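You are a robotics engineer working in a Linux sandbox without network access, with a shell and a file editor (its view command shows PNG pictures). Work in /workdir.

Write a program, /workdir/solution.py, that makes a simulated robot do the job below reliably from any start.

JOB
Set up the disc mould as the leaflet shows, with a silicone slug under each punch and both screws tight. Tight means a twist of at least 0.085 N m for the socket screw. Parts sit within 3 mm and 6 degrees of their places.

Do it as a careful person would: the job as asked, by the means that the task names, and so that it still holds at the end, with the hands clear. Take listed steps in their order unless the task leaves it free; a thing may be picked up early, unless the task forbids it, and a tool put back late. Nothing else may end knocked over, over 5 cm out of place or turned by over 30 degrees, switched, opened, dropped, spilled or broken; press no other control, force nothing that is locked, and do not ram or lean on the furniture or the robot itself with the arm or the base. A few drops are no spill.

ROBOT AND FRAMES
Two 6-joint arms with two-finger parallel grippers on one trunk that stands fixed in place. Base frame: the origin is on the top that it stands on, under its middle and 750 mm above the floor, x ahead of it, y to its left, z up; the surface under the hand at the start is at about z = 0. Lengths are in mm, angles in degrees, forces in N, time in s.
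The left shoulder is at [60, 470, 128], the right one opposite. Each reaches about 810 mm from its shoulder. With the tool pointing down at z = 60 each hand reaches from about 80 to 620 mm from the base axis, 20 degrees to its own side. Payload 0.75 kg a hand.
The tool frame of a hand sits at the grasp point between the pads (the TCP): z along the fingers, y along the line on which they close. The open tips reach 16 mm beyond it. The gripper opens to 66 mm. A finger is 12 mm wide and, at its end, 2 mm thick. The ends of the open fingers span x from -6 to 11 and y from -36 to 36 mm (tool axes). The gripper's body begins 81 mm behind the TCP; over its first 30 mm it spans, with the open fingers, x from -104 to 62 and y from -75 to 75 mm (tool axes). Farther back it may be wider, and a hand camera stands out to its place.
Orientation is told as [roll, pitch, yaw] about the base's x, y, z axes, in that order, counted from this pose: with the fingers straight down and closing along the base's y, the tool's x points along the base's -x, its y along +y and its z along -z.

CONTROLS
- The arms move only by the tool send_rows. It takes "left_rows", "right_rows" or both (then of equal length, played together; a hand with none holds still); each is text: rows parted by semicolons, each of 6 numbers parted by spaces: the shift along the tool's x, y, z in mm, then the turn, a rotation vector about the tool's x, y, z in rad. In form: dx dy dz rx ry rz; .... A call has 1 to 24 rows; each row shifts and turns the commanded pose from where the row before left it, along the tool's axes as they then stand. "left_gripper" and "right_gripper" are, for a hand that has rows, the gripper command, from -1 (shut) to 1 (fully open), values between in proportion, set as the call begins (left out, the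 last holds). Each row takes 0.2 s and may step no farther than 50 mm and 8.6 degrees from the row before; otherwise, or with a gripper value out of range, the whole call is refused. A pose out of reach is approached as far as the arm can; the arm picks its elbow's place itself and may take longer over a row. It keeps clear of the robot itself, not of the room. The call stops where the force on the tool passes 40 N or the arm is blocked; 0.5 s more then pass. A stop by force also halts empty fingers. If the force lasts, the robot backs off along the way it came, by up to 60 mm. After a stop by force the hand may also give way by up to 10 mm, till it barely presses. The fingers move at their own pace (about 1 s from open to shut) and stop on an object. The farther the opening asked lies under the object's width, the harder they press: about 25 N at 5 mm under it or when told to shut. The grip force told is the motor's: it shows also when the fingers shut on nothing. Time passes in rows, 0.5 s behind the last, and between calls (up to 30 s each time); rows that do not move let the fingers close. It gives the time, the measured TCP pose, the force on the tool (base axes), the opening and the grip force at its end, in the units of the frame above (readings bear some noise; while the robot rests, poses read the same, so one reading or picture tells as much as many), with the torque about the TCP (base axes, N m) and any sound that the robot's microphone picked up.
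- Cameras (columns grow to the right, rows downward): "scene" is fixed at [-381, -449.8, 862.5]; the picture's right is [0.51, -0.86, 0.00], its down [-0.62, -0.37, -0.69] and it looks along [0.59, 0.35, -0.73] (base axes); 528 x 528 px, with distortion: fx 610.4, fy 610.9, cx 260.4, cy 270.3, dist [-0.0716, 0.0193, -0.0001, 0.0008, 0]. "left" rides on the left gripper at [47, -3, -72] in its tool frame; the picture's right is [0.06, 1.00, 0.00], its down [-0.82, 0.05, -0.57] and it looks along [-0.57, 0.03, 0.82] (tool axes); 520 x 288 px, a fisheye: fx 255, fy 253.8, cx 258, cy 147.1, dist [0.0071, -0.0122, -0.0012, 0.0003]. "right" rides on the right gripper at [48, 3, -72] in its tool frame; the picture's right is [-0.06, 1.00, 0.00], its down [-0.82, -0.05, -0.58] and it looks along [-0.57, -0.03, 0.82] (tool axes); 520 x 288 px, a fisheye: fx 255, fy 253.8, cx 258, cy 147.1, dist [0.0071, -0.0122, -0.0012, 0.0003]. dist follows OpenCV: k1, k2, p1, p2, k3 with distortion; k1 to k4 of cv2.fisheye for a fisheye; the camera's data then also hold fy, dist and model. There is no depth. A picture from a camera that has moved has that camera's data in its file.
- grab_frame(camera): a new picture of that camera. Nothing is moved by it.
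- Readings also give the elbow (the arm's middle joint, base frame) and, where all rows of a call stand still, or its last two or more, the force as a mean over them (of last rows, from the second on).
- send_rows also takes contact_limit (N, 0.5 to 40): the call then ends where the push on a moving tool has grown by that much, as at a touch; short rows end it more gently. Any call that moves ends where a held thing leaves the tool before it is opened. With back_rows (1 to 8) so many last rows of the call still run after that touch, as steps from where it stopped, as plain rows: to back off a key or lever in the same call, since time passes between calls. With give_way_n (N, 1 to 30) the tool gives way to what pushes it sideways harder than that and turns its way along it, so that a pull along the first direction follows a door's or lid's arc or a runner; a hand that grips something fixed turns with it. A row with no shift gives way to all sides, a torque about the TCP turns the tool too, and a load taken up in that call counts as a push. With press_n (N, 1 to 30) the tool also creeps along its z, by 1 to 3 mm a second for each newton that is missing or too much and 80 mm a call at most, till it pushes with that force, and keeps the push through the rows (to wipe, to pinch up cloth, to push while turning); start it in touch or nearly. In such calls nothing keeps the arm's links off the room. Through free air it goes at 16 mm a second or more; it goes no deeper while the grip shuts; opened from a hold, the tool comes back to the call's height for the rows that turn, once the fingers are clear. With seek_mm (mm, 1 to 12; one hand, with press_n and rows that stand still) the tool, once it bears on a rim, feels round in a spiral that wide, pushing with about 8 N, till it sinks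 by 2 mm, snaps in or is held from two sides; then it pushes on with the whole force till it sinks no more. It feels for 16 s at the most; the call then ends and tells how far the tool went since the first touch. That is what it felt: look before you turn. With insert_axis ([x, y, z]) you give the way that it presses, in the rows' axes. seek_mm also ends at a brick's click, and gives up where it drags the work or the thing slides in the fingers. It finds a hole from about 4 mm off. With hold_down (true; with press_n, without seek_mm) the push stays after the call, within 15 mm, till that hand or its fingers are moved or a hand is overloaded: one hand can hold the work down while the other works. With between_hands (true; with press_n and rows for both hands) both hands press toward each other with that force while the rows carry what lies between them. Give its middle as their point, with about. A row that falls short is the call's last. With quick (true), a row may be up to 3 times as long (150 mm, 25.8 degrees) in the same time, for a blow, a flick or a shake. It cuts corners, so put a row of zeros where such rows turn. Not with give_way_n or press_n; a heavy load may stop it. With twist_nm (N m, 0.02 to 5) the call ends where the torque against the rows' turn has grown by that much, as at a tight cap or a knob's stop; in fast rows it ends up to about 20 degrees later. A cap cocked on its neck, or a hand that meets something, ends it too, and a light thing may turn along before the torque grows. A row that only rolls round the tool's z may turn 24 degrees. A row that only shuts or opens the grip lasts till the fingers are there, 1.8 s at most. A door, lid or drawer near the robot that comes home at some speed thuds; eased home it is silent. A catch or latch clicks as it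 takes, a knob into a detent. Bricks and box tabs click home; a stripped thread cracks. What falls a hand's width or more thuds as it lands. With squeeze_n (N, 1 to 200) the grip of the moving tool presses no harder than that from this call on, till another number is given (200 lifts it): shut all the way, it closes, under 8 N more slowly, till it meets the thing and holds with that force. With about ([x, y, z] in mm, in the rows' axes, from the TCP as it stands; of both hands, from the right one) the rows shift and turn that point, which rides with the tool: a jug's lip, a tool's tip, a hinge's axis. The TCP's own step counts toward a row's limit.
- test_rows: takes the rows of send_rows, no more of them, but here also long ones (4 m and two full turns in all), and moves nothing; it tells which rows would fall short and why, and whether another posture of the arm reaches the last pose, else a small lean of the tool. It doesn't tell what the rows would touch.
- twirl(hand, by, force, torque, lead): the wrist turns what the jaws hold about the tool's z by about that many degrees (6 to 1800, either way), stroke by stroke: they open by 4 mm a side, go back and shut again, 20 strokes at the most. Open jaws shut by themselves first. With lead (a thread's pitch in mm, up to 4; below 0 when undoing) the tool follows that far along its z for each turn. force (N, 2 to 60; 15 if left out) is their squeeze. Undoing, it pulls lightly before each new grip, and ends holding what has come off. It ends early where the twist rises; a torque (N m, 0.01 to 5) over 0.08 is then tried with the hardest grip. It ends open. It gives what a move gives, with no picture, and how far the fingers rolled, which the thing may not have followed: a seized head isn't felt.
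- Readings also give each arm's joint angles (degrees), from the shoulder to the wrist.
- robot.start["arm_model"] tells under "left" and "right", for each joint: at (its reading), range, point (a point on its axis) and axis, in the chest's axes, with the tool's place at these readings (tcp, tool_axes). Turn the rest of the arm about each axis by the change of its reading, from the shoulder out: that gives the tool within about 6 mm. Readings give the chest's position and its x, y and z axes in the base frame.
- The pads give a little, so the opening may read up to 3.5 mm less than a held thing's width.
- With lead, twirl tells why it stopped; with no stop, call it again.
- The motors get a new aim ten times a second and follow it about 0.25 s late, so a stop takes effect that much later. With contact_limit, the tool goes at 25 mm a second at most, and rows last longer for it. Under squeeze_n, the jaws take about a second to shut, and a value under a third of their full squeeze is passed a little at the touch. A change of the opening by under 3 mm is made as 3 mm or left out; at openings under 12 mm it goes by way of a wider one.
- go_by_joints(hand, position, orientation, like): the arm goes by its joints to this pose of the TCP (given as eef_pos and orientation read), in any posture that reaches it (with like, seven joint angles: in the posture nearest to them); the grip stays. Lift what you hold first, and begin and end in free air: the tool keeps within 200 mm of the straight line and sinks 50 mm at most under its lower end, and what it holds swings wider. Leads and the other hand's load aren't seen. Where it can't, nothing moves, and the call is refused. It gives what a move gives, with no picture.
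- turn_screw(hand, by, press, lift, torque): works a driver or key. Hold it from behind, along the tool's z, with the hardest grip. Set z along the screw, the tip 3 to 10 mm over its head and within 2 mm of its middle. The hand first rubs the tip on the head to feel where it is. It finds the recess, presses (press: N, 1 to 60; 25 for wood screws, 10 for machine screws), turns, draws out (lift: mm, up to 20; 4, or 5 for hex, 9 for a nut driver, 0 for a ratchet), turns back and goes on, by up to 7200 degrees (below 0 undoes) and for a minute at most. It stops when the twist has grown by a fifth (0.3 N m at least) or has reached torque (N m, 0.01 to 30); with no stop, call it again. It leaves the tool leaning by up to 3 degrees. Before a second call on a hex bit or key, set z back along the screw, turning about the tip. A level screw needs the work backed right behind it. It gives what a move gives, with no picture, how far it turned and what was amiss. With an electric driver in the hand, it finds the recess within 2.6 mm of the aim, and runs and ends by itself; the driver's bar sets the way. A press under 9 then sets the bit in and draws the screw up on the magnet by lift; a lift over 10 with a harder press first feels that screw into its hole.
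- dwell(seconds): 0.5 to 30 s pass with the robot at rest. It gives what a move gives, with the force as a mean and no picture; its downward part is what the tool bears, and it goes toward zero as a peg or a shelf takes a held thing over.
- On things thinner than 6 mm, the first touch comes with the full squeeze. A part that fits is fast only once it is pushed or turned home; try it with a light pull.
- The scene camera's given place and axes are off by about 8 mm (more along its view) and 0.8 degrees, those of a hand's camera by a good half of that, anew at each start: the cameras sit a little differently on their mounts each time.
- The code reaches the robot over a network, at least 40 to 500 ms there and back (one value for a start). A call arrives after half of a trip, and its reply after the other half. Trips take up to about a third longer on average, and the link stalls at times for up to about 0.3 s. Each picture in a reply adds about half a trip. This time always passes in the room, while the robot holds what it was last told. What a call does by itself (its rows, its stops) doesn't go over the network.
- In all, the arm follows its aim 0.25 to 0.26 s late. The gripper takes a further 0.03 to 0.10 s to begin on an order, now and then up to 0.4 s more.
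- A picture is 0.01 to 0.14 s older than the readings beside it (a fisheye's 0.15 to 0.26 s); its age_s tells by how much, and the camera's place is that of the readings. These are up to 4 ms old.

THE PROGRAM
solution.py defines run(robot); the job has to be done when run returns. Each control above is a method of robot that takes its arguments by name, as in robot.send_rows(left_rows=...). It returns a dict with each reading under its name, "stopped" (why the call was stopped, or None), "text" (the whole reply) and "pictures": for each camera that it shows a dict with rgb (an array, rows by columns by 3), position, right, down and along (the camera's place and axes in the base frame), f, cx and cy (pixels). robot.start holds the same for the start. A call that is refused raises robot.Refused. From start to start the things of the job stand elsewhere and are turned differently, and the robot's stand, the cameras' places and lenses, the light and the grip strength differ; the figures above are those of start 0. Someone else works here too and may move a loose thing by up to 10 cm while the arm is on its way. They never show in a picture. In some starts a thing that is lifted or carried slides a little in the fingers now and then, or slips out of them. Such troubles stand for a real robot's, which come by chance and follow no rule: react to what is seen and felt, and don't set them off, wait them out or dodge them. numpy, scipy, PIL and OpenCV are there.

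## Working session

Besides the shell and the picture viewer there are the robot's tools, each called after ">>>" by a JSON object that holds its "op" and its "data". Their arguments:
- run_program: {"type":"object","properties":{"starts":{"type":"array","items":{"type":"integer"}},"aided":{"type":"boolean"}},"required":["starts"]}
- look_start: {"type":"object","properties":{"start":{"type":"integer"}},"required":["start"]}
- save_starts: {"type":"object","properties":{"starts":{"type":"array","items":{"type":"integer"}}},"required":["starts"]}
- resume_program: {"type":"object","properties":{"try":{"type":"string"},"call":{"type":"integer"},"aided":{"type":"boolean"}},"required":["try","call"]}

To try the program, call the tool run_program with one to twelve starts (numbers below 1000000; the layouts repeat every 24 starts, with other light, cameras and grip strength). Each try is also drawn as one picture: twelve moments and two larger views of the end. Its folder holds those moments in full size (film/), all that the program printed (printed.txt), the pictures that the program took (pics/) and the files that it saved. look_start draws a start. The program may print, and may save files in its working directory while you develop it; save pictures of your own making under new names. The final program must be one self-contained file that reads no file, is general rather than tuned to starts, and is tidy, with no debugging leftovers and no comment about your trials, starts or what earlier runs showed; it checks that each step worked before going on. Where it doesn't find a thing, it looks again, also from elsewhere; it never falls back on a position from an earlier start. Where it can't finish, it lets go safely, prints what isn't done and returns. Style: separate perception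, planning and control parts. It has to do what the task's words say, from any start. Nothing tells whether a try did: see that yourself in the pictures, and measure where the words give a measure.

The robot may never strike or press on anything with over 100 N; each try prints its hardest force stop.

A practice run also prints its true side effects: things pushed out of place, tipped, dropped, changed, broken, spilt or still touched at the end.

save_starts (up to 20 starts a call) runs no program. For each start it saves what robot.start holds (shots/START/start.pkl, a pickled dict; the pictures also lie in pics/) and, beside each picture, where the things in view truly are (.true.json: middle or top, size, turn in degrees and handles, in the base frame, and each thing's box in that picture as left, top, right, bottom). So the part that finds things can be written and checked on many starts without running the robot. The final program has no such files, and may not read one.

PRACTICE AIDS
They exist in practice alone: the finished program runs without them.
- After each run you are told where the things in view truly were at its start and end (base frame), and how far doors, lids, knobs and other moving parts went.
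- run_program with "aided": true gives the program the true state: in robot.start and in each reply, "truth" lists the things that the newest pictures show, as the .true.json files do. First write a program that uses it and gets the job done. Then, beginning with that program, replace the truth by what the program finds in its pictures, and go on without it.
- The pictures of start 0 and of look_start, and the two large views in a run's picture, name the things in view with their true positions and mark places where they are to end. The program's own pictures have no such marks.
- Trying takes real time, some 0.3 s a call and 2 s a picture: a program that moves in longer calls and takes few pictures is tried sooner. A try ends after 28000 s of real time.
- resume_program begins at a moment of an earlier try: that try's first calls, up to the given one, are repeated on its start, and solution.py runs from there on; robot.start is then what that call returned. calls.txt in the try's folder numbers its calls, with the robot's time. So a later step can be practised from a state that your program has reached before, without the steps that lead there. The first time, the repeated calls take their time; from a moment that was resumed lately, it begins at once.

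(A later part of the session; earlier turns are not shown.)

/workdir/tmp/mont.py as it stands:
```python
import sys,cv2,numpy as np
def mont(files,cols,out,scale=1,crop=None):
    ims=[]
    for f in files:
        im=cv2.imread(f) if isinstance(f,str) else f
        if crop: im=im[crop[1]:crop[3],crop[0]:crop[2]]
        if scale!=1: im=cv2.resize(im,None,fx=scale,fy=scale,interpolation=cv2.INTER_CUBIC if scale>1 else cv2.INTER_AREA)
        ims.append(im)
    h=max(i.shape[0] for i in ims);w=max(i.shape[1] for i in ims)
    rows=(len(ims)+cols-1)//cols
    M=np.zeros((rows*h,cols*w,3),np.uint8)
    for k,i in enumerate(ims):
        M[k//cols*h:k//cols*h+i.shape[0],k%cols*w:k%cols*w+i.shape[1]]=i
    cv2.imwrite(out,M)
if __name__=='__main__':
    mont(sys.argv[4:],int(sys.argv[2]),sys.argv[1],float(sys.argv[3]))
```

View /workdir/tmp/a.png

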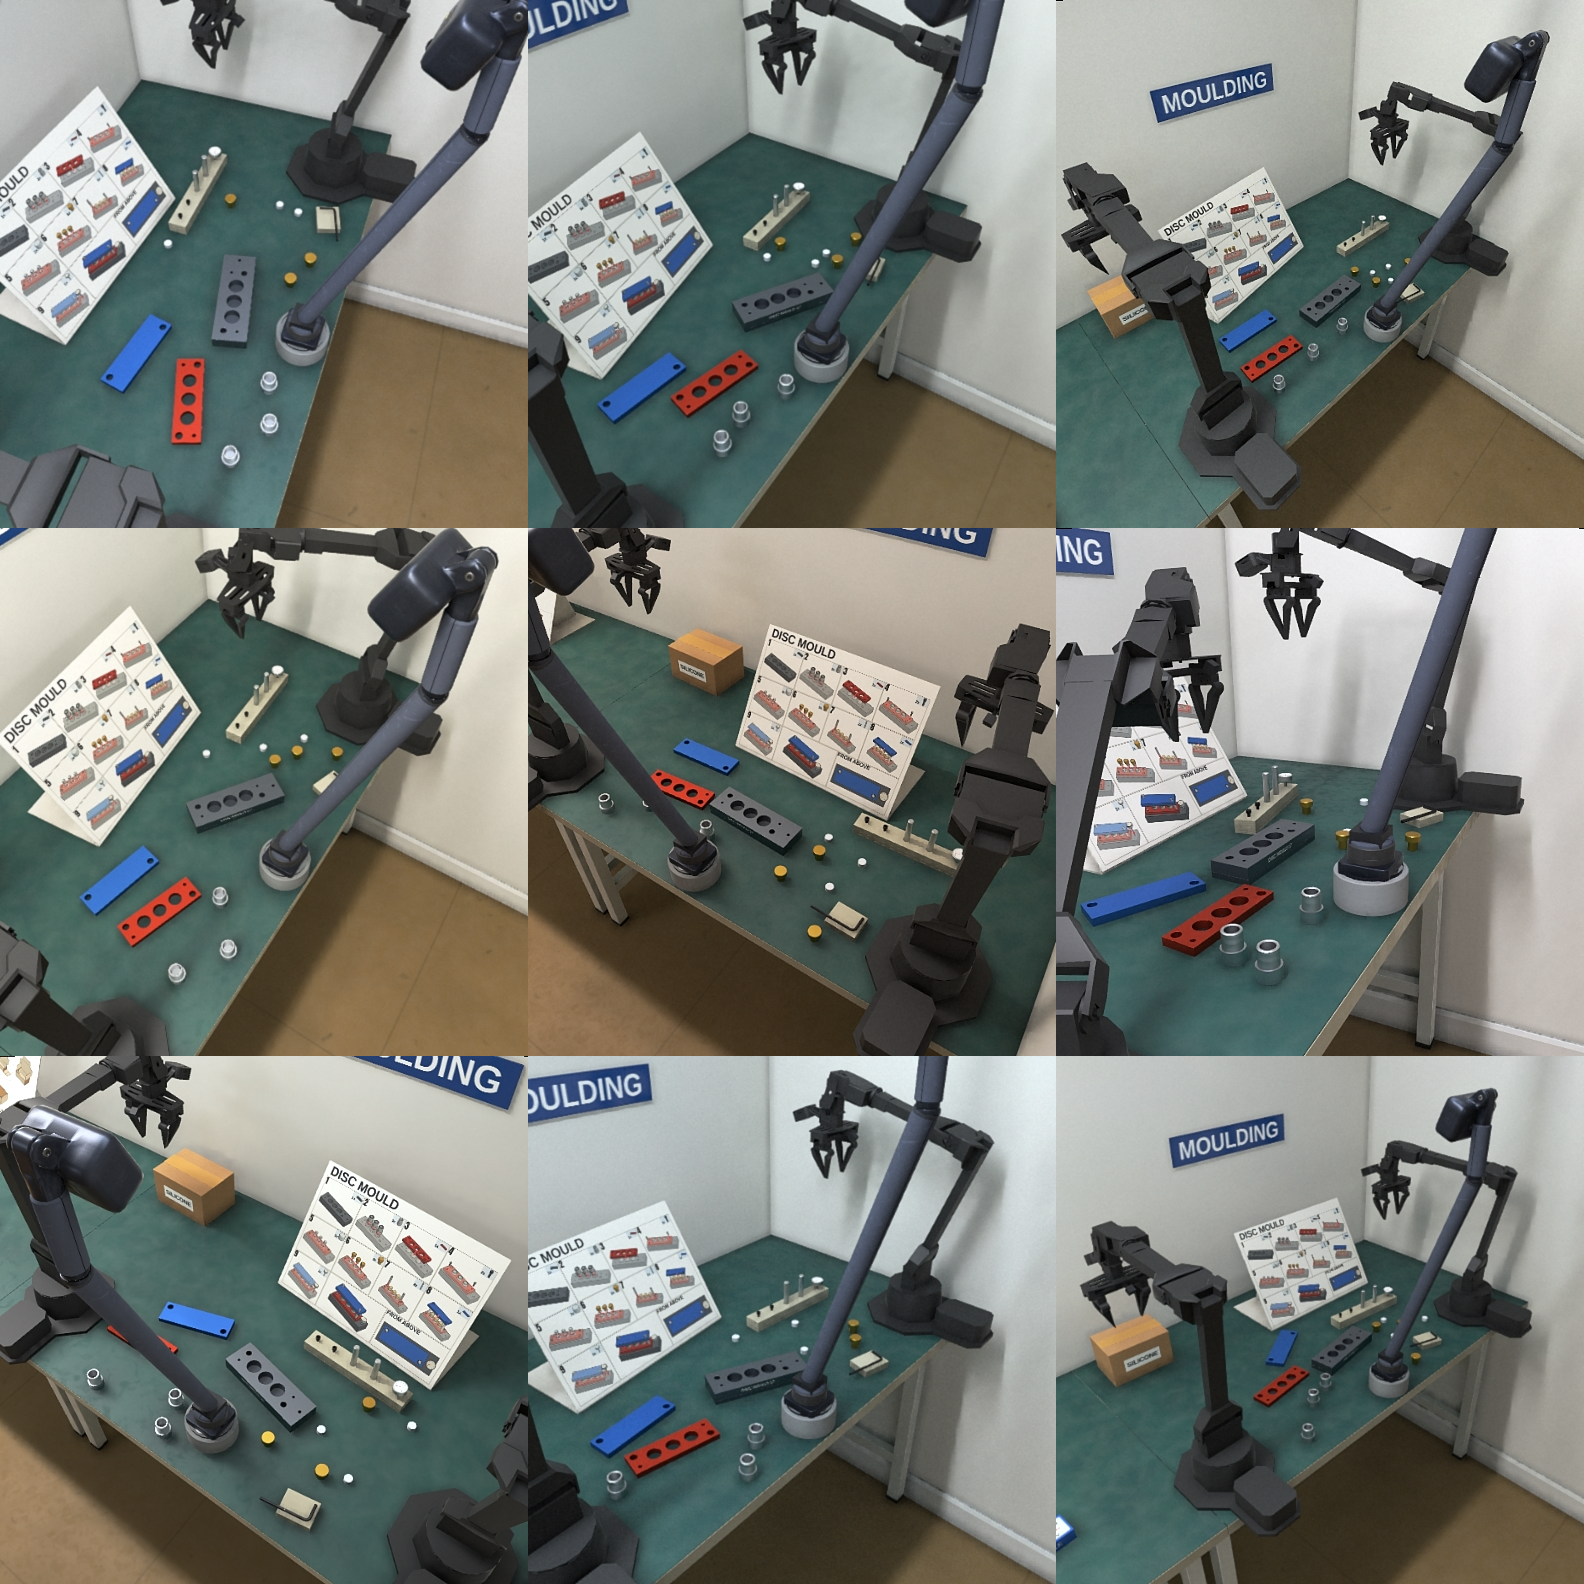

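View /workdir/tmp/b.png

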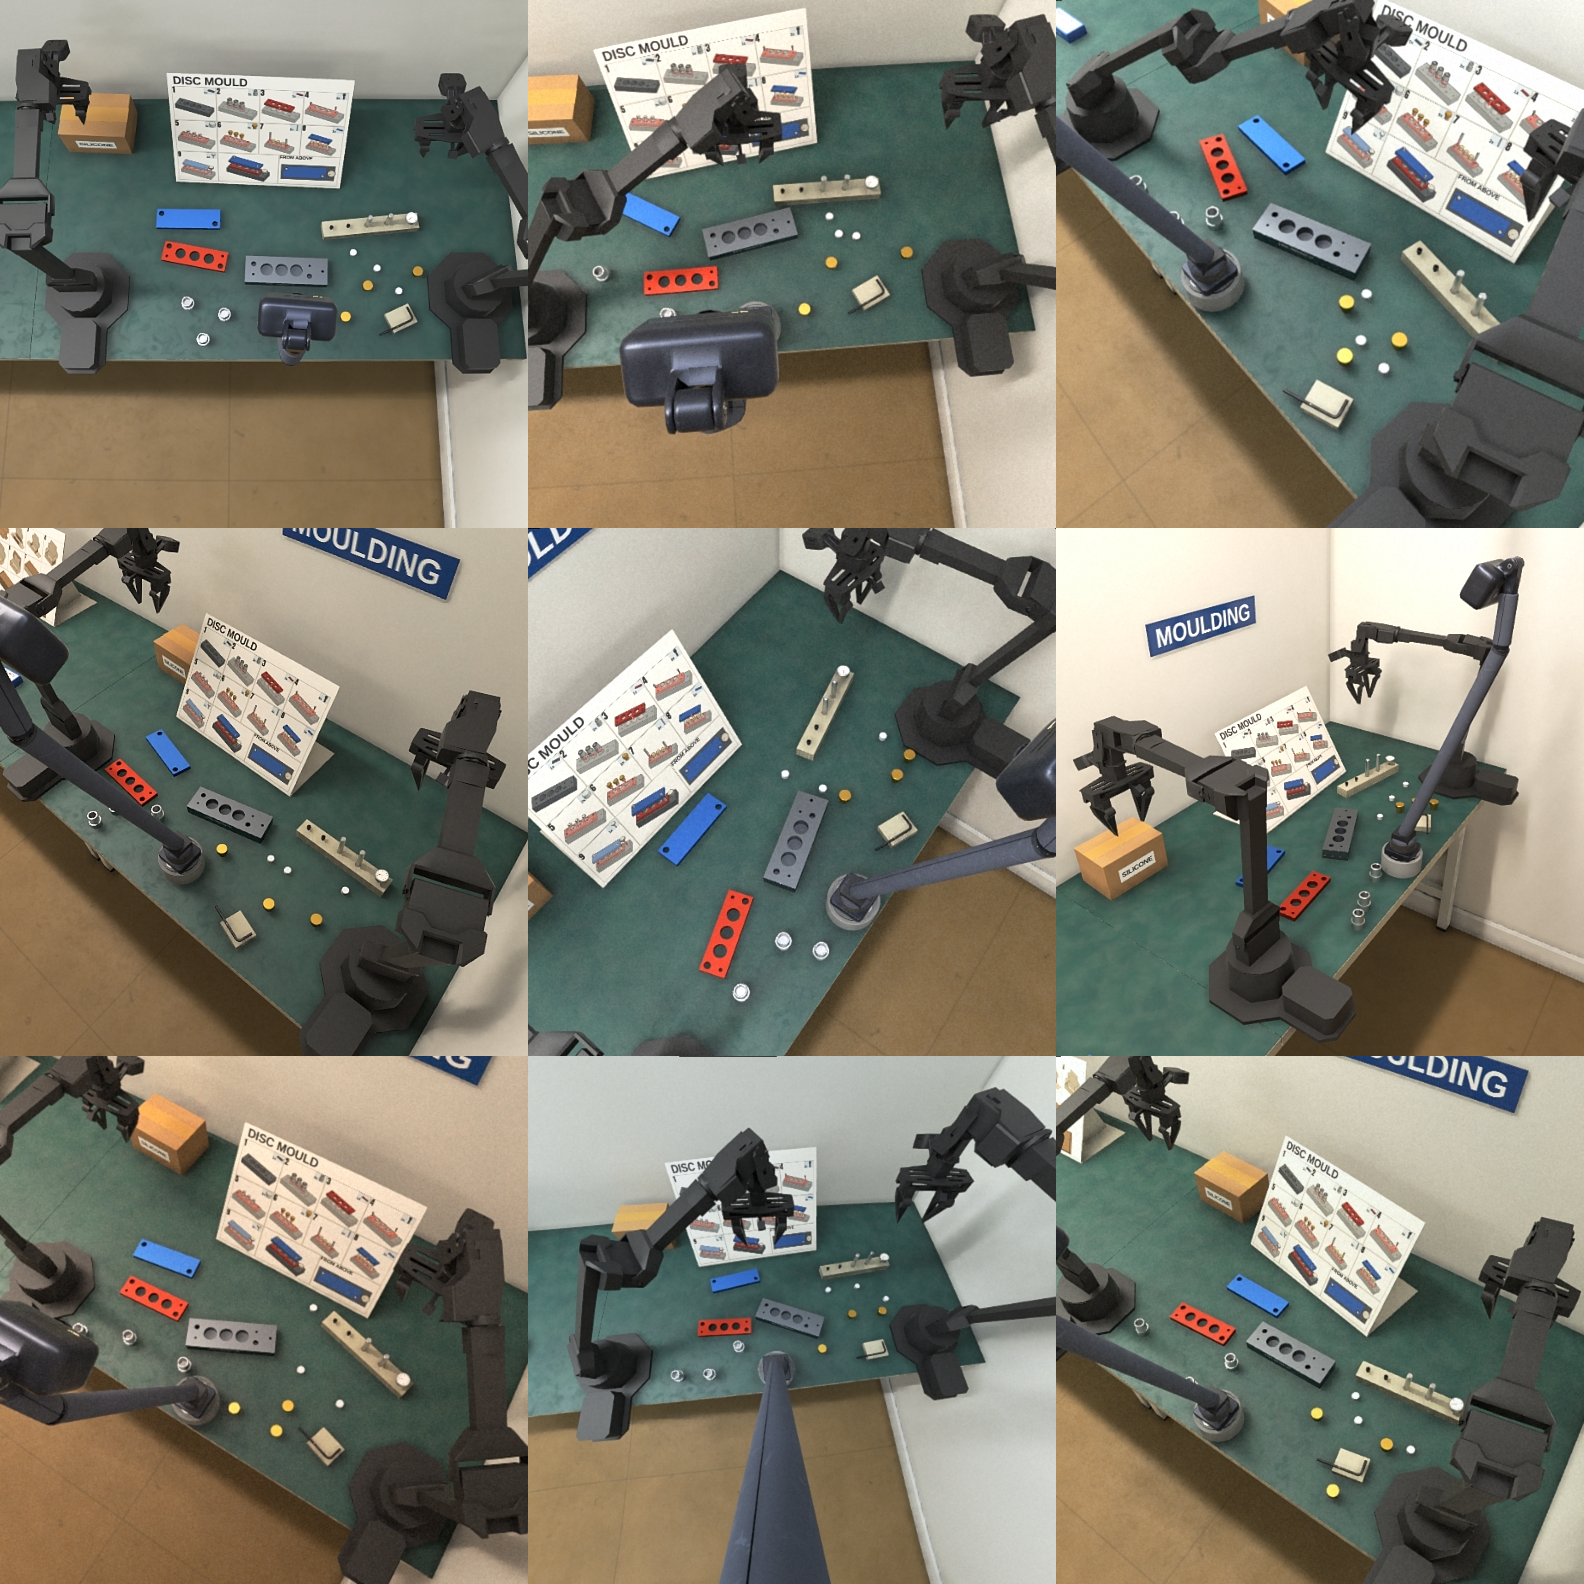

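```bash
cd /workdir; mkdir -p dev; cat > dev/base0.py <<'E'
import pickle, time, os
import numpy as np
from scipy.spatial.transform import Rotation as Rot
np.set_printoptions(precision=1, suppress=True, linewidth=200)
R0=np.diag([-1.,1,-1])
def R_of(rpy): return Rot.from_euler('xyz',rpy,degrees=True).as_matrix()@R0
def rpy_of(R): return Rot.from_matrix(R@R0).as_euler('xyz',degrees=True)
LOG=[]
class Arm:
    def __init__(s,robot,h):
        s.robot=robot;s.h=h;s.r=robot.start
    def pose(s): return np.array(s.r[s.h+'_eef_pos']),R_of(s.r[s.h+'_orientation'])
    def send(s,rows,grip=None,tag='',**k):
        a={s.h+'_rows':'; '.join(' '.join('%.4f'%v for v in r) for r in rows)}
        if grip is not None:a[s.h+'_gripper']=grip
        t=time.time()
        s.r=s.robot.send_rows(**a,**k);LOG.append((tag,s.h,s.r))
        s.show(tag+' %.1fs'%(time.time()-t))
        return s.r
    def show(s,tag):
        r=s.r;h=s.h
        print(tag,r['clock'],r[h+'_eef_pos'],r[h+'_orientation'],'F',r[h+'_ft_force'],'gap',r[h+'_finger_gap'],r[h+'_gripper_force'],r['stopped'],list(r.get('pictures',{})))
    def goto(s,p,R,step=25,grip=None,tag='goto',**k):
        p0,Ra=s.pose();p=np.array(p,float)
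        rv=Rot.from_matrix(Ra.T@R).as_rotvec()
        n=int(max(1,np.ceil(np.linalg.norm(p-p0)/step),np.ceil(np.degrees(np.linalg.norm(rv))/8)))
        rows=[];Rc=Ra
        for i in range(n):
            rows.append(np.r_[Rc.T@(p-p0)/n,rv/n]);Rc=Rc@Rot.from_rotvec(rv/n).as_matrix()
        for i in range(0,n,24): s.send(rows[i:i+24],grip,tag=tag+str(np.r_[p,rpy_of(R)]),**k)
    def pic(s,tag,cam=None):
        t=time.time()
        r=s.robot.grab_frame(camera=cam or s.h);LOG.append((tag,s.h,r));print('pic',tag,'%.1f'%(time.time()-t),list(r));return r
def save(): pickle.dump(LOG,open('log.pkl','wb'))
E
cat dev/base0.py > solution.py; cat >> solution.py <<'E'
def run(robot):
    print(os.getcwd(), [a for a in dir(robot) if not a.startswith('_')])
    print(robot.start.get('truth'))
    L=Arm(robot,'left');R=Arm(robot,'right')
    try:
        for i in range(3): L.send([[0]*6]*2,tag='zero')
        print(L.r['text'])
        L.goto([250,250,220],R_of([0,0,-50]))
        for i in range(2): L.send([[0]*6]*2,tag='zero')
        for i in range(6): L.send([[1,0,0,0,0,0]],tag='x1')
        for i in range(6): L.send([[-1,0,0,0,0,0]],tag='x-1')
        for i in range(6): L.send([[0,1,0,0,0,0]],tag='y1')
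        for i in range(6): L.send([[0,-1,0,0,0,0]],tag='y-1')
        for i in range(6): L.send([[0,0,1,0,0,0]],tag='z1')
        for i in range(6): L.send([[0,0,-1,0,0,0]],tag='z-1')
        r=L.pic('a');print(r['text'])
        L.goto([290,0,200],R_of([0,-25,-20]));L.pic('leaf')
        L.goto([320,-60,200],R_of([0,-25,-20]));L.pic('leaf')
        L.goto([200,0,150],R_of([0,0,-60]));L.pic('bol')
        L.goto([200,0,90],R_of([0,0,-60]));L.pic('bol')
        L.goto([200,200,150],R_of([0,0,-60]));L.pic('plates')
        L.goto([100,180,150],R_of([0,0,-90]));L.pic('ins')
        L.goto([74,179,70],R_of([0,0,-90]));L.pic('ins')
        L.goto([200,300,200],R_of([0,0,-50]))
        R.goto([260,-300,170],R_of([0,0,0]));R.pic('rack')
        R.goto([255,-230,80],R_of([0,0,0]));R.pic('screw')
        R.goto([150,-250,160],R_of([0,0,60]));R.pic('small')
        R.goto([105,-194,60],R_of([0,0,60]));R.pic('punch')
        R.goto([105,-194,160],R_of([0,0,60]));R.pic('s','scene')
        print(robot.test_rows(right_rows='-600 0 0 0 0 0')['text'])
        print(robot.dwell(seconds=0.5)['text'])
    finally: save()
E
```

```text
(no output)
```

>>> {"op": "run_program", "data": {"starts": [0], "aided": true}}

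```text
start 0: the program ran to its end; ended at 79 s after 70 calls; force stops 0; side effects: none; picture: runs/003_start0/film.png
truly, at the start (base frame, mm): mould bolster middle [206.0, -31.0, 14.0], turned -53.0 degrees; cavity insert middle [71.0, 120.0, 20.0], turned -108.0 degrees; silicone slug middle [161.0, -240.0, 6.0], turned -119.0 degrees; brass punch middle [105.0, -194.0, 14.0], turned -66.0 degrees; cavity insert middle [74.0, 179.0, 20.0], turned -60.0 degrees; silicone slug middle [193.0, -302.0, 6.0], turned -57.0 degrees; brass punch middle [99.0, -280.0, 14.0], turned -79.0 degrees; silicone slug middle [179.0, -339.0, 6.0], turned -87.0 degrees; brass punch middle [178.0, -400.0, 14.0], turned -81.0 degrees; retainer plate middle [176.0, 216.0, 6.0], turned -89.0 degrees; press plate middle [280.0, 218.0, 6.0], turned -115.0 degrees; guide pillar middle [257.0, -312.0, 44.0], turned -88.0 degrees; guide pillar middle [259.0, -362.0, 44.0], turned -88.0 degrees; stem thermometer middle [262.0, -420.0, 28.0], turned -88.0 degrees; socket screw middle [253.0, -222.0, 26.0], turned -88.0 degrees; socket screw middle [255.0, -264.0, 26.0], turned -88.0 degrees
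truly, at the end (base frame, mm): mould bolster middle [206.0, -31.0, 14.0], turned -53.0 degrees; cavity insert middle [71.0, 120.0, 20.0], turned -108.0 degrees; silicone slug middle [161.0, -240.0, 6.0], turned -119.0 degrees; brass punch middle [105.0, -194.0, 14.0], turned -66.0 degrees; cavity insert middle [74.0, 179.0, 20.0], turned -60.0 degrees; silicone slug middle [193.0, -302.0, 6.0], turned -57.0 degrees; brass punch middle [99.0, -280.0, 14.0], turned -79.0 degrees; cavity insert middle [108.0, 298.0, 20.0], turned -103.0 degrees; silicone slug middle [179.0, -339.0, 6.0], turned -87.0 degrees; brass punch middle [178.0, -400.0, 14.0], turned -81.0 degrees; retainer plate middle [176.0, 216.0, 6.0], turned -89.0 degrees; press plate middle [280.0, 218.0, 6.0], turned -115.0 degrees; guide pillar middle [257.0, -312.0, 44.0], turned -88.0 degrees; guide pillar middle [259.0, -362.0, 44.0], turned -88.0 degrees; stem thermometer middle [262.0, -420.0, 28.0], turned -88.0 degrees; socket screw middle [253.0, -222.0, 26.0], turned -88.0 degrees
60.2] F [3.0, -7.6, -0.3] gap 66.0 0.2 None []
pic plates 1.0 ['stopped', 'text', 'taken', 'truth', 'pictures']
goto[100. 180. 150.   0.   0. -90.] 1.1s 59.8 [98.3, 183.5, 149.4] [0.3, 0.1, -89.6] F [0.8, -3.8, -0.5] gap 66.0 0.0 None []
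pic ins 0.8 ['stopped', 'text', 'taken', 'truth', 'pictures']
goto[ 74. 179.  70.   0.   0. -90.] 1.0s 61.9 [72.8, 179.4, 74.9] [0.3, -0.6, -90.2] F [0.1, -1.0, 4.2] gap 66.0 0.0 None []
pic ins 0.7 ['stopped', 'text', 'taken', 'truth', 'pictures']
goto[200. 300. 200.   0.   0. -50.] 1.6s 64.9 [200.6, 300.4, 191.7] [-0.2, 1.1, -50.1] F [0.9, -1.5, -4.9] gap 66.0 0.2 None []
goto[ 260. -300.  170.    0.    0.    0.] 1.4s 66.9 [258.8, -298.9, 175.1] [0.3, -0.5, 0.1] F [0.3, -0.3, 3.0] gap 66.0 0.1 None []
pic rack 0.6 ['stopped', 'text', 'taken', 'truth', 'pictures']
goto[ 255. -230.   80.    0.    0.    0.] 1.0s 69.1 [257.7, -231.1, 77.4] [-0.2, 0.1, -0.2] F [0.3, -0.7, 2.7] gap 66.0 0.1 None []
pic screw 0.6 ['stopped', 'text', 'taken', 'truth', 'pictures']
goto[ 150. -250.  160.    0.    0.   60.] 1.4s 72.1 [149.0, -249.9, 154.7] [-0.2, 0.5, 59.7] F [2.4, 4.2, -0.9] gap 66.0 0.1 None []
pic small 0.8 ['stopped', 'text', 'taken', 'truth', 'pictures']
goto[ 105. -194.   60.    0.    0.   60.] 1.0s 74.3 [107.3, -193.1, 66.6] [0.0, -0.6, 60.4] F [-0.2, 1.1, 3.8] gap 66.0 0.0 None []
pic punch 0.6 ['stopped', 'text', 'taken', 'truth', 'pictures']
goto[ 105. -194.  160.    0.    0.   60.] 0.9s 76.3 [105.8, -197.2, 151.6] [-0.5, 1.2, 60.2] F [-0.5, 0.5, -4.8] gap 66.0 0.1 None []
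pic s 0.7 ['stopped', 'text', 'taken', 'truth', 'pictures']
right hand would fall short: row 1 (row 1: the arm is stretched; short by 306.0 mm and 0.0 degrees; no clear posture reaches the last pose from here)
clock: 78.4
left_eef_pos: [201.2, 299.8, 194.5]
left_orientation: [-0.3, 0.7, -50.1]
left_ft_force: [1.1, -1.7, -1.5]
left_mean force: [0.43, -1.04, -1.9]
left_moment: [-0.02, -0.11, 0.04]
left_finger_gap: 66.0
left_gripper_force: 0.0
left_joint angles: [50.1, -25.3, 0.0, 121.2, 0.3, 84.9, 0.0]
left_elbow: [12.3, 526.9, 425.0]
right_eef_pos: [105.9, -197.1, 152.8]
right_orientation: [-0.5, 1.2, 60.2]
right_ft_force: [-0.2, 1.0, -4.7]
right_mean force: [-0.13, 0.77, -4.71]
right_moment: [0.22, -0.11, 0.01]
right_finger_gap: 66.0
right_gripper_force: 0.0
right_joint angles: [80.5, -12.6, 0.0, 118.4, -0.1, 75.5, 20.3]
right_elbow: [59.0, -477.0, 434.0]
chest position: [0.0, -0.2, 127.8]
chest axes: [[1.0, 0.0, 0.0], [0.0, 1.0, 0.0], [0.0, 0.0, 1.0]]
```

```bash
cd /workdir/runs/003_start0; ls . pics film; cut -c1-220 printed.txt | head -90; head -5 calls.txt
```

```text
.:
calls.txt
film
film.png
log.pkl
pics
printed.txt
solution.py

film:
00_0s.png
01_6s.png
02_17s.png
03_23s.png
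04_28s.png
05_33s.png
06_45s.png
07_50s.png
08_58s.png
09_65s.png
10_77s.png
11_79s.png

pics:
000_left.json
000_left.png
000_right.json
000_right.png
000_scene.json
000_scene.png
051_left.json
051_left.png
053_left.json
053_left.png
056_left.json
056_left.png
058_left.json
058_left.png
060_left.json
060_left.png
063_left.json
063_left.png
065_left.json
065_left.png
067_left.json
067_left.png
071_right.json
071_right.png
073_right.json
073_right.png
076_right.json
076_right.png
078_right.json
078_right.png
080_scene.json
080_scene.png
/workdir/runs/003_start0 ['Refused', 'start']
[{'name': 'mould bolster', 'centre': [206.0, -31.0, 14.0], 'size': [200.0, 66.0, 28.0], 'yaw': -53.0, 'tilt': 0, 'foot_top_z': [0.0, 28.0]}, {'name': 'cavity insert', 'centre': [71.0, 120.0, 20.0], 'size': [30.0, 30.0, 4
zero 0.6s 1.1 [395.8, 470.5, 203.7] [-0.1, 0.6, 0.0] F [1.5, 0.7, 2.2] gap 66.0 0.0 None []
zero 0.7s 2.3 [395.7, 470.5, 203.7] [-0.1, 0.6, 0.0] F [2.5, -0.4, 1.0] gap 66.0 0.1 None []
zero 0.7s 3.4 [395.7, 470.5, 203.7] [-0.1, 0.6, 0.0] F [1.2, 0.1, 0.5] gap 66.0 0.0 None []
clock: 3.4
left_eef_pos: [395.7, 470.5, 203.7]
left_orientation: [-0.1, 0.6, 0.0]
left_ft_force: [1.2, 0.1, 0.5]
left_mean force: [1.9, 0.22, 1.53]
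left_moment: [-0.03, 0.22, -0.03]
left_finger_gap: 66.0
left_gripper_force: 0.0
left_joint angles: [-0.2, -3.9, 0.0, 99.3, 0.1, 85.3, -0.2]
left_elbow: [99.2, 470.0, 431.1]
right_eef_pos: [283.0, -352.6, 303.9]
right_orientation: [-0.4, 0.6, 0.0]
right_ft_force: [-1.8, -1.2, -3.7]
right_mean force: [-2.38, -1.07, -3.15]
right_moment: [0.07, -0.19, 0.02]
right_finger_gap: 66.0
right_gripper_force: 0.0
right_joint angles: [27.8, -18.1, 0.0, 94.2, 0.0, 104.7, 27.7]
right_elbow: [28.1, -487.0, 432.0]
left joints allow a turn about the tool's z of: [170.0, -170.0]
chest position: [0.0, -0.2, 127.8]
chest axes: [[1.0, 0.0, 0.0], [0.0, 1.0, 0.0], [0.0, 0.0, 1.0]]
goto[250. 250. 220.   0.   0. -50.] 1.7s 6.4 [248.5, 252.5, 219.0] [0.5, 0.2, -49.9] F [-3.2, 4.9, -4.1] gap 66.0 0.0 None []
zero 0.9s 7.6 [248.7, 252.4, 219.3] [0.5, 0.2, -49.8] F [-3.4, 3.9, -3.6] gap 66.0 0.1 None []
zero 0.7s 8.8 [248.8, 252.3, 219.5] [0.6, 0.2, -49.8] F [-2.7, 4.4, -3.7] gap 66.0 0.1 None []
x1 0.6s 9.8 [249.1, 252.1, 219.6] [0.6, 0.1, -49.8] F [-1.7, 3.0, -2.6] gap 66.0 0.0 None []
x1 0.6s 10.8 [249.1, 252.1, 219.6] [0.6, 0.1, -49.8] F [1.3, -1.8, -0.3] gap 66.0 0.1 None []
x1 0.6s 11.8 [249.0, 252.1, 219.6] [0.6, 0.1, -49.8] F [1.6, -2.3, 1.6] gap 66.0 0.0 None []
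x1 0.8s 12.8 [248.7, 251.9, 219.5] [0.6, 0.2, -49.8] F [2.6, -2.6, 2.4] gap 66.0 0.0 None []
x1 0.6s 13.8 [247.5, 253.3, 217.1] [0.6, 0.6, -49.8] F [4.9, -4.9, 4.6] gap 66.0 0.0 None []
x1 0.6s 14.8 [247.4, 253.4, 217.0] [0.6, 0.6, -49.8] F [4.6, -4.6, 2.1] gap 66.0 0.2 None []
x-1 0.5s 15.8 [247.5, 253.3, 216.9] [0.6, 0.5, -49.8] F [4.0, -4.5, 2.9] gap 66.0 0.1 None []
x-1 0.6s 16.8 [247.4, 253.4, 216.9] [0.6, 0.5, -49.8] F [3.8, -5.6, 3.4] gap 66.0 0.1 None []
x-1 0.8s 17.7 [247.4, 253.4, 216.9] [0.6, 0.5, -49.8] F [1.3, -1.6, -1.1] gap 66.0 0.0 None []
x-1 0.6s 18.8 [247.5, 253.4, 217.0] [0.6, 0.5, -49.8] F [-0.8, 0.5, -1.4] gap 66.0 0.0 None []
x-1 0.6s 19.8 [247.5, 253.3, 217.1] [0.6, 0.5, -49.8] F [-3.1, 2.9, -2.6] gap 66.0 0.1 None []
x-1 0.7s 20.7 [248.3, 252.8, 217.8] [0.6, 0.3, -49.8] F [-4.3, 5.2, -3.5] gap 66.0 0.1 None []
y1 0.6s 21.7 [248.5, 253.2, 218.1] [0.6, 0.3, -49.7] F [-3.4, 4.1, -2.4] gap 66.0 0.0 None []
y1 0.5s 22.7 [249.3, 253.3, 218.2] [0.6, 0.3, -49.8] F [-3.9, 3.8, -3.1] gap 66.0 0.1 None []
y1 0.7s 23.7 [250.1, 253.9, 218.3] [0.6, 0.3, -49.8] F [-4.4, 4.8, -3.1] gap 66.0 0.1 None []
y1 0.5s 24.7 [251.1, 254.4, 218.4] [0.6, 0.3, -49.8] F [-4.4, 4.2, -4.0] gap 66.0 0.0 None []
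y1 0.5s 25.8 [252.3, 255.3, 218.4] [0.6, 0.3, -49.8] F [-4.9, 4.1, -3.9] gap 66.0 0.1 None []
y1 0.4s 26.7 [252.9, 255.7, 218.3] [0.6, 0.3, -49.8] F [-4.5, 4.2, -4.0] gap 66.0 0.1 None []
y-1 0.5s 27.7 [253.2, 255.8, 218.5] [0.6, 0.3, -49.8] F [-5.0, 4.6, -2.7] gap 66.0 0.0 None []
y-1 0.8s 28.9 [253.3, 255.7, 218.6] [0.6, 0.2, -49.8] F [-1.9, 1.6, -1.9] gap 66.0 0.1 None []
y-1 0.5s 29.9 [252.8, 254.9, 218.8] [0.6, 0.2, -49.9] F [-3.3, 3.1, -3.4] gap 66.0 0.1 None []
y-1 0.5s 30.9 [251.8, 254.0, 218.9] [0.6, 0.2, -49.8] F [-1.9, 3.0, -1.4] gap 66.0 0.0 None []
y-1 0.5s 31.9 [251.3, 253.2, 219.0] [0.6, 0.2, -49.8] F [-3.0, 3.4, -1.5] gap 66.0 0.1 None []
y-1 0.5s 32.9 [250.3, 252.5, 219.0] [0.6, 0.2, -49.8] F [-1.5, 3.9, -2.2] gap 66.0 0.0 None []
z1 0.7s 33.9 [250.4, 252.4, 219.1] [0.6, 0.1, -49.8] F [-3.1, 3.6, -0.6] gap 66.0 0.1 None []
z1 0.5s 34.9 [250.3, 252.1, 219.2] [0.6, 0.1, -49.8] F [-0.7, 0.9, 1.2] gap 66.0 0.0 None []
z1 0.5s 35.9 [250.8, 251.6, 219.1] [0.6, -0.1, -49.8] F [1.3, -1.1, 2.5] gap 66.0 0.1 None []
z1 0.6s 36.9 [251.0, 251.0, 218.9] [0.6, -0.2, -49.8] F [1.9, -2.4, 3.4] gap 66.0 0.0 None []
z1 0.5s 37.9 [251.0, 250.9, 217.4] [0.6, -0.3, -49.8] F [0.7, -1.3, 3.8] gap 66.0 0.0 None []
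z1 0.6s 38.9 [250.9, 250.8, 216.6] [0.6, -0.2, -49.8] F [1.5, -0.9, 3.1] gap 66.0 0.1 None []
z-1 0.8s 39.9 [250.6, 250.6, 216.4] [0.6, -0.2, -49.8] F [0.9, 0.8, 2.2] gap 66.0 0.0 None []
z-1 0.6s 40.9 [250.5, 250.6, 216.3] [0.6, -0.2, -49.8] F [-0.6, 1.2, -0.6] gap 66.0 0.2 None []
z-1 0.6s 41.9 [249.8, 251.4, 216.0] [0.6, 0.1, -49.8] F [-3.3, 3.4, -3.0] gap 66.0 0.0 None []
z-1 0.5s 42.8 [249.9, 251.3, 216.1] [0.6, 0.1, -49.8] F [-2.3, 2.8, -3.9] gap 66.0 0.0 None []
z-1 0.6s 43.8 [249.5, 251.8, 216.3] [0.6, 0.2, -49.8] F [-2.6, 4.5, -3.7] gap 66.0 0.1 None []
z-1 0.6s 44.8 [249.6, 251.7, 216.5] [0.6, 0.2, -49.8] F [-3.0, 3.0, -4.0] gap 66.0 0.0 None []
pic a 1.0 ['stopped', 'text', 'taken', 'truth', 'pictures']
taken
goto[290.   0. 200.   0. -25. -20.] 1.7s 48.3 [287.5, 1.5, 200.4] [0.3, -24.7, -20.3] F [-2.9, 10.5, -4.1] gap 66.0 0.1 None []
pic leaf 0.7 ['stopped', 'text', 'taken', 'truth', 'pictures']
goto[320. -60. 200.   0. -25. -20.] 0.9s 50.2 [320.6, -61.1, 201.3] [0.5, -25.0, -20.3] F [-3.6, 9.0, -2.2] gap 66.0 0.2 None []
pic leaf 0.9 ['stopped', 'text', 'taken', 'truth', 'pictures']
goto[200.   0. 150.   0.   0. -60.] 1.3s 52.6 [204.4, -5.5, 140.0] [0.3, 0.2, -59.8] F [3.6, -14.9, 0.7] gap 66.0 0.0 None []
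pic bol 0.7 ['stopped', 'text', 'taken', 'truth', 'pictures']
goto[200.   0.  90.   0.   0. -60.] 0.9s 54.4 [200.1, 1.4, 94.1] [0.2, 0.2, -60.0] F [2.4, -8.5, 1.2] gap 66.0 0.0 None []
pic bol 0.7 ['stopped', 'text', 'taken', 'truth', 'pictures']
goto[200. 200. 150.   0.   0. -60.] 1.7s 57.6 [199.8, 197.5, 150.7] [-0.7, -0.9, -60.2] F [3.0, -7.6, -0.3] gap 66.0 0.2 None []
pic plates 1.0 ['stopped', 'text', 'taken', 'truth', 'pictures']
goto[100. 180. 150.   0.   0. -90.] 1.1s 59.8 [98.3, 183.5, 149.4] [0.3, 0.1, -89.6] F [0.8, -3.8, -0.5] gap 66.0 0.0 None []
pic ins 0.8 ['stopped', 'text', 'taken', 'truth', 'pictures']
goto[ 74. 179.  70.   0.   0. -90.] 1.0s 61.9 [72.8, 179.4, 74.9] [0.3, -0.6, -90.2] F [0.1, -1.0, 4.2] gap 66.0 0.0 None []
pic ins 0.7 ['stopped', 'text', 'taken', 'truth', 'pictures']
goto[200. 300. 200.   0.   0. -50.] 1.6s 64.9 [200.6, 300.4, 191.7] [-0.2, 1.1, -50.1] F [0.9, -1.5, -4.9] gap 66.0 0.2 None []
goto[ 260. -300.  170.    0.    0.    0.] 1.4s 66.9 [258.8, -298.9, 175.1] [0.3, -0.5, 0.1] F [0.3, -0.3, 3.0] gap 66.0 0.1 None []
pic rack 0.6 ['stopped', 'text', 'taken', 'truth', 'pictures']
goto[ 255. -230.   80.    0.    0.    0.] 1.0s 69.1 [257.7, -231.1, 77.4] [-0.2, 0.1, -0.2] F [0.3, -0.7, 2.7] gap 66.0 0.1 None []
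pic screw 0.6 ['stopped', 'text', 'taken', 'truth', 'pictures']
goto[ 150. -250.  160.    0.    0.   60.] 1.4s 72.1 [149.0, -249.9, 154.7] [-0.2, 0.5, 59.7] F [2.4, 4.2, -0.9] gap 66.0 0.1 None []
pic small 0.8 ['stopped', 'text', 'taken', 'truth', 'pictures']
goto[ 105. -194.   60.    0.    0.   60.] 1.0s 74.3 [107.3, -193.1, 66.6] [0.0, -0.6, 60.4] F [-0.2, 1.1, 3.8] gap 66.0 0.0 None []
1 1.1 s send_rows
2 2.3 s send_rows
3 3.4 s send_rows
4 6.4 s send_rows
5 7.6 s send_rows
```

```bash
cd /workdir; P=runs/003_start0/pics; python3 tmp/mont.py tmp/a.png 3 1 $P/{051,053,056,058,060,063,065,067}_left.png $P/{071,073,076,078}_right.png; python3 -c "
import sys;sys.path.insert(0,'tmp')
from mont import *
import cv2
mont([cv2.imread('$P/%s_left.png'%n)[::-1,::-1] for n in ['053','056']],1,'tmp/b.png',2.8)"
```

```text
(no output)
```

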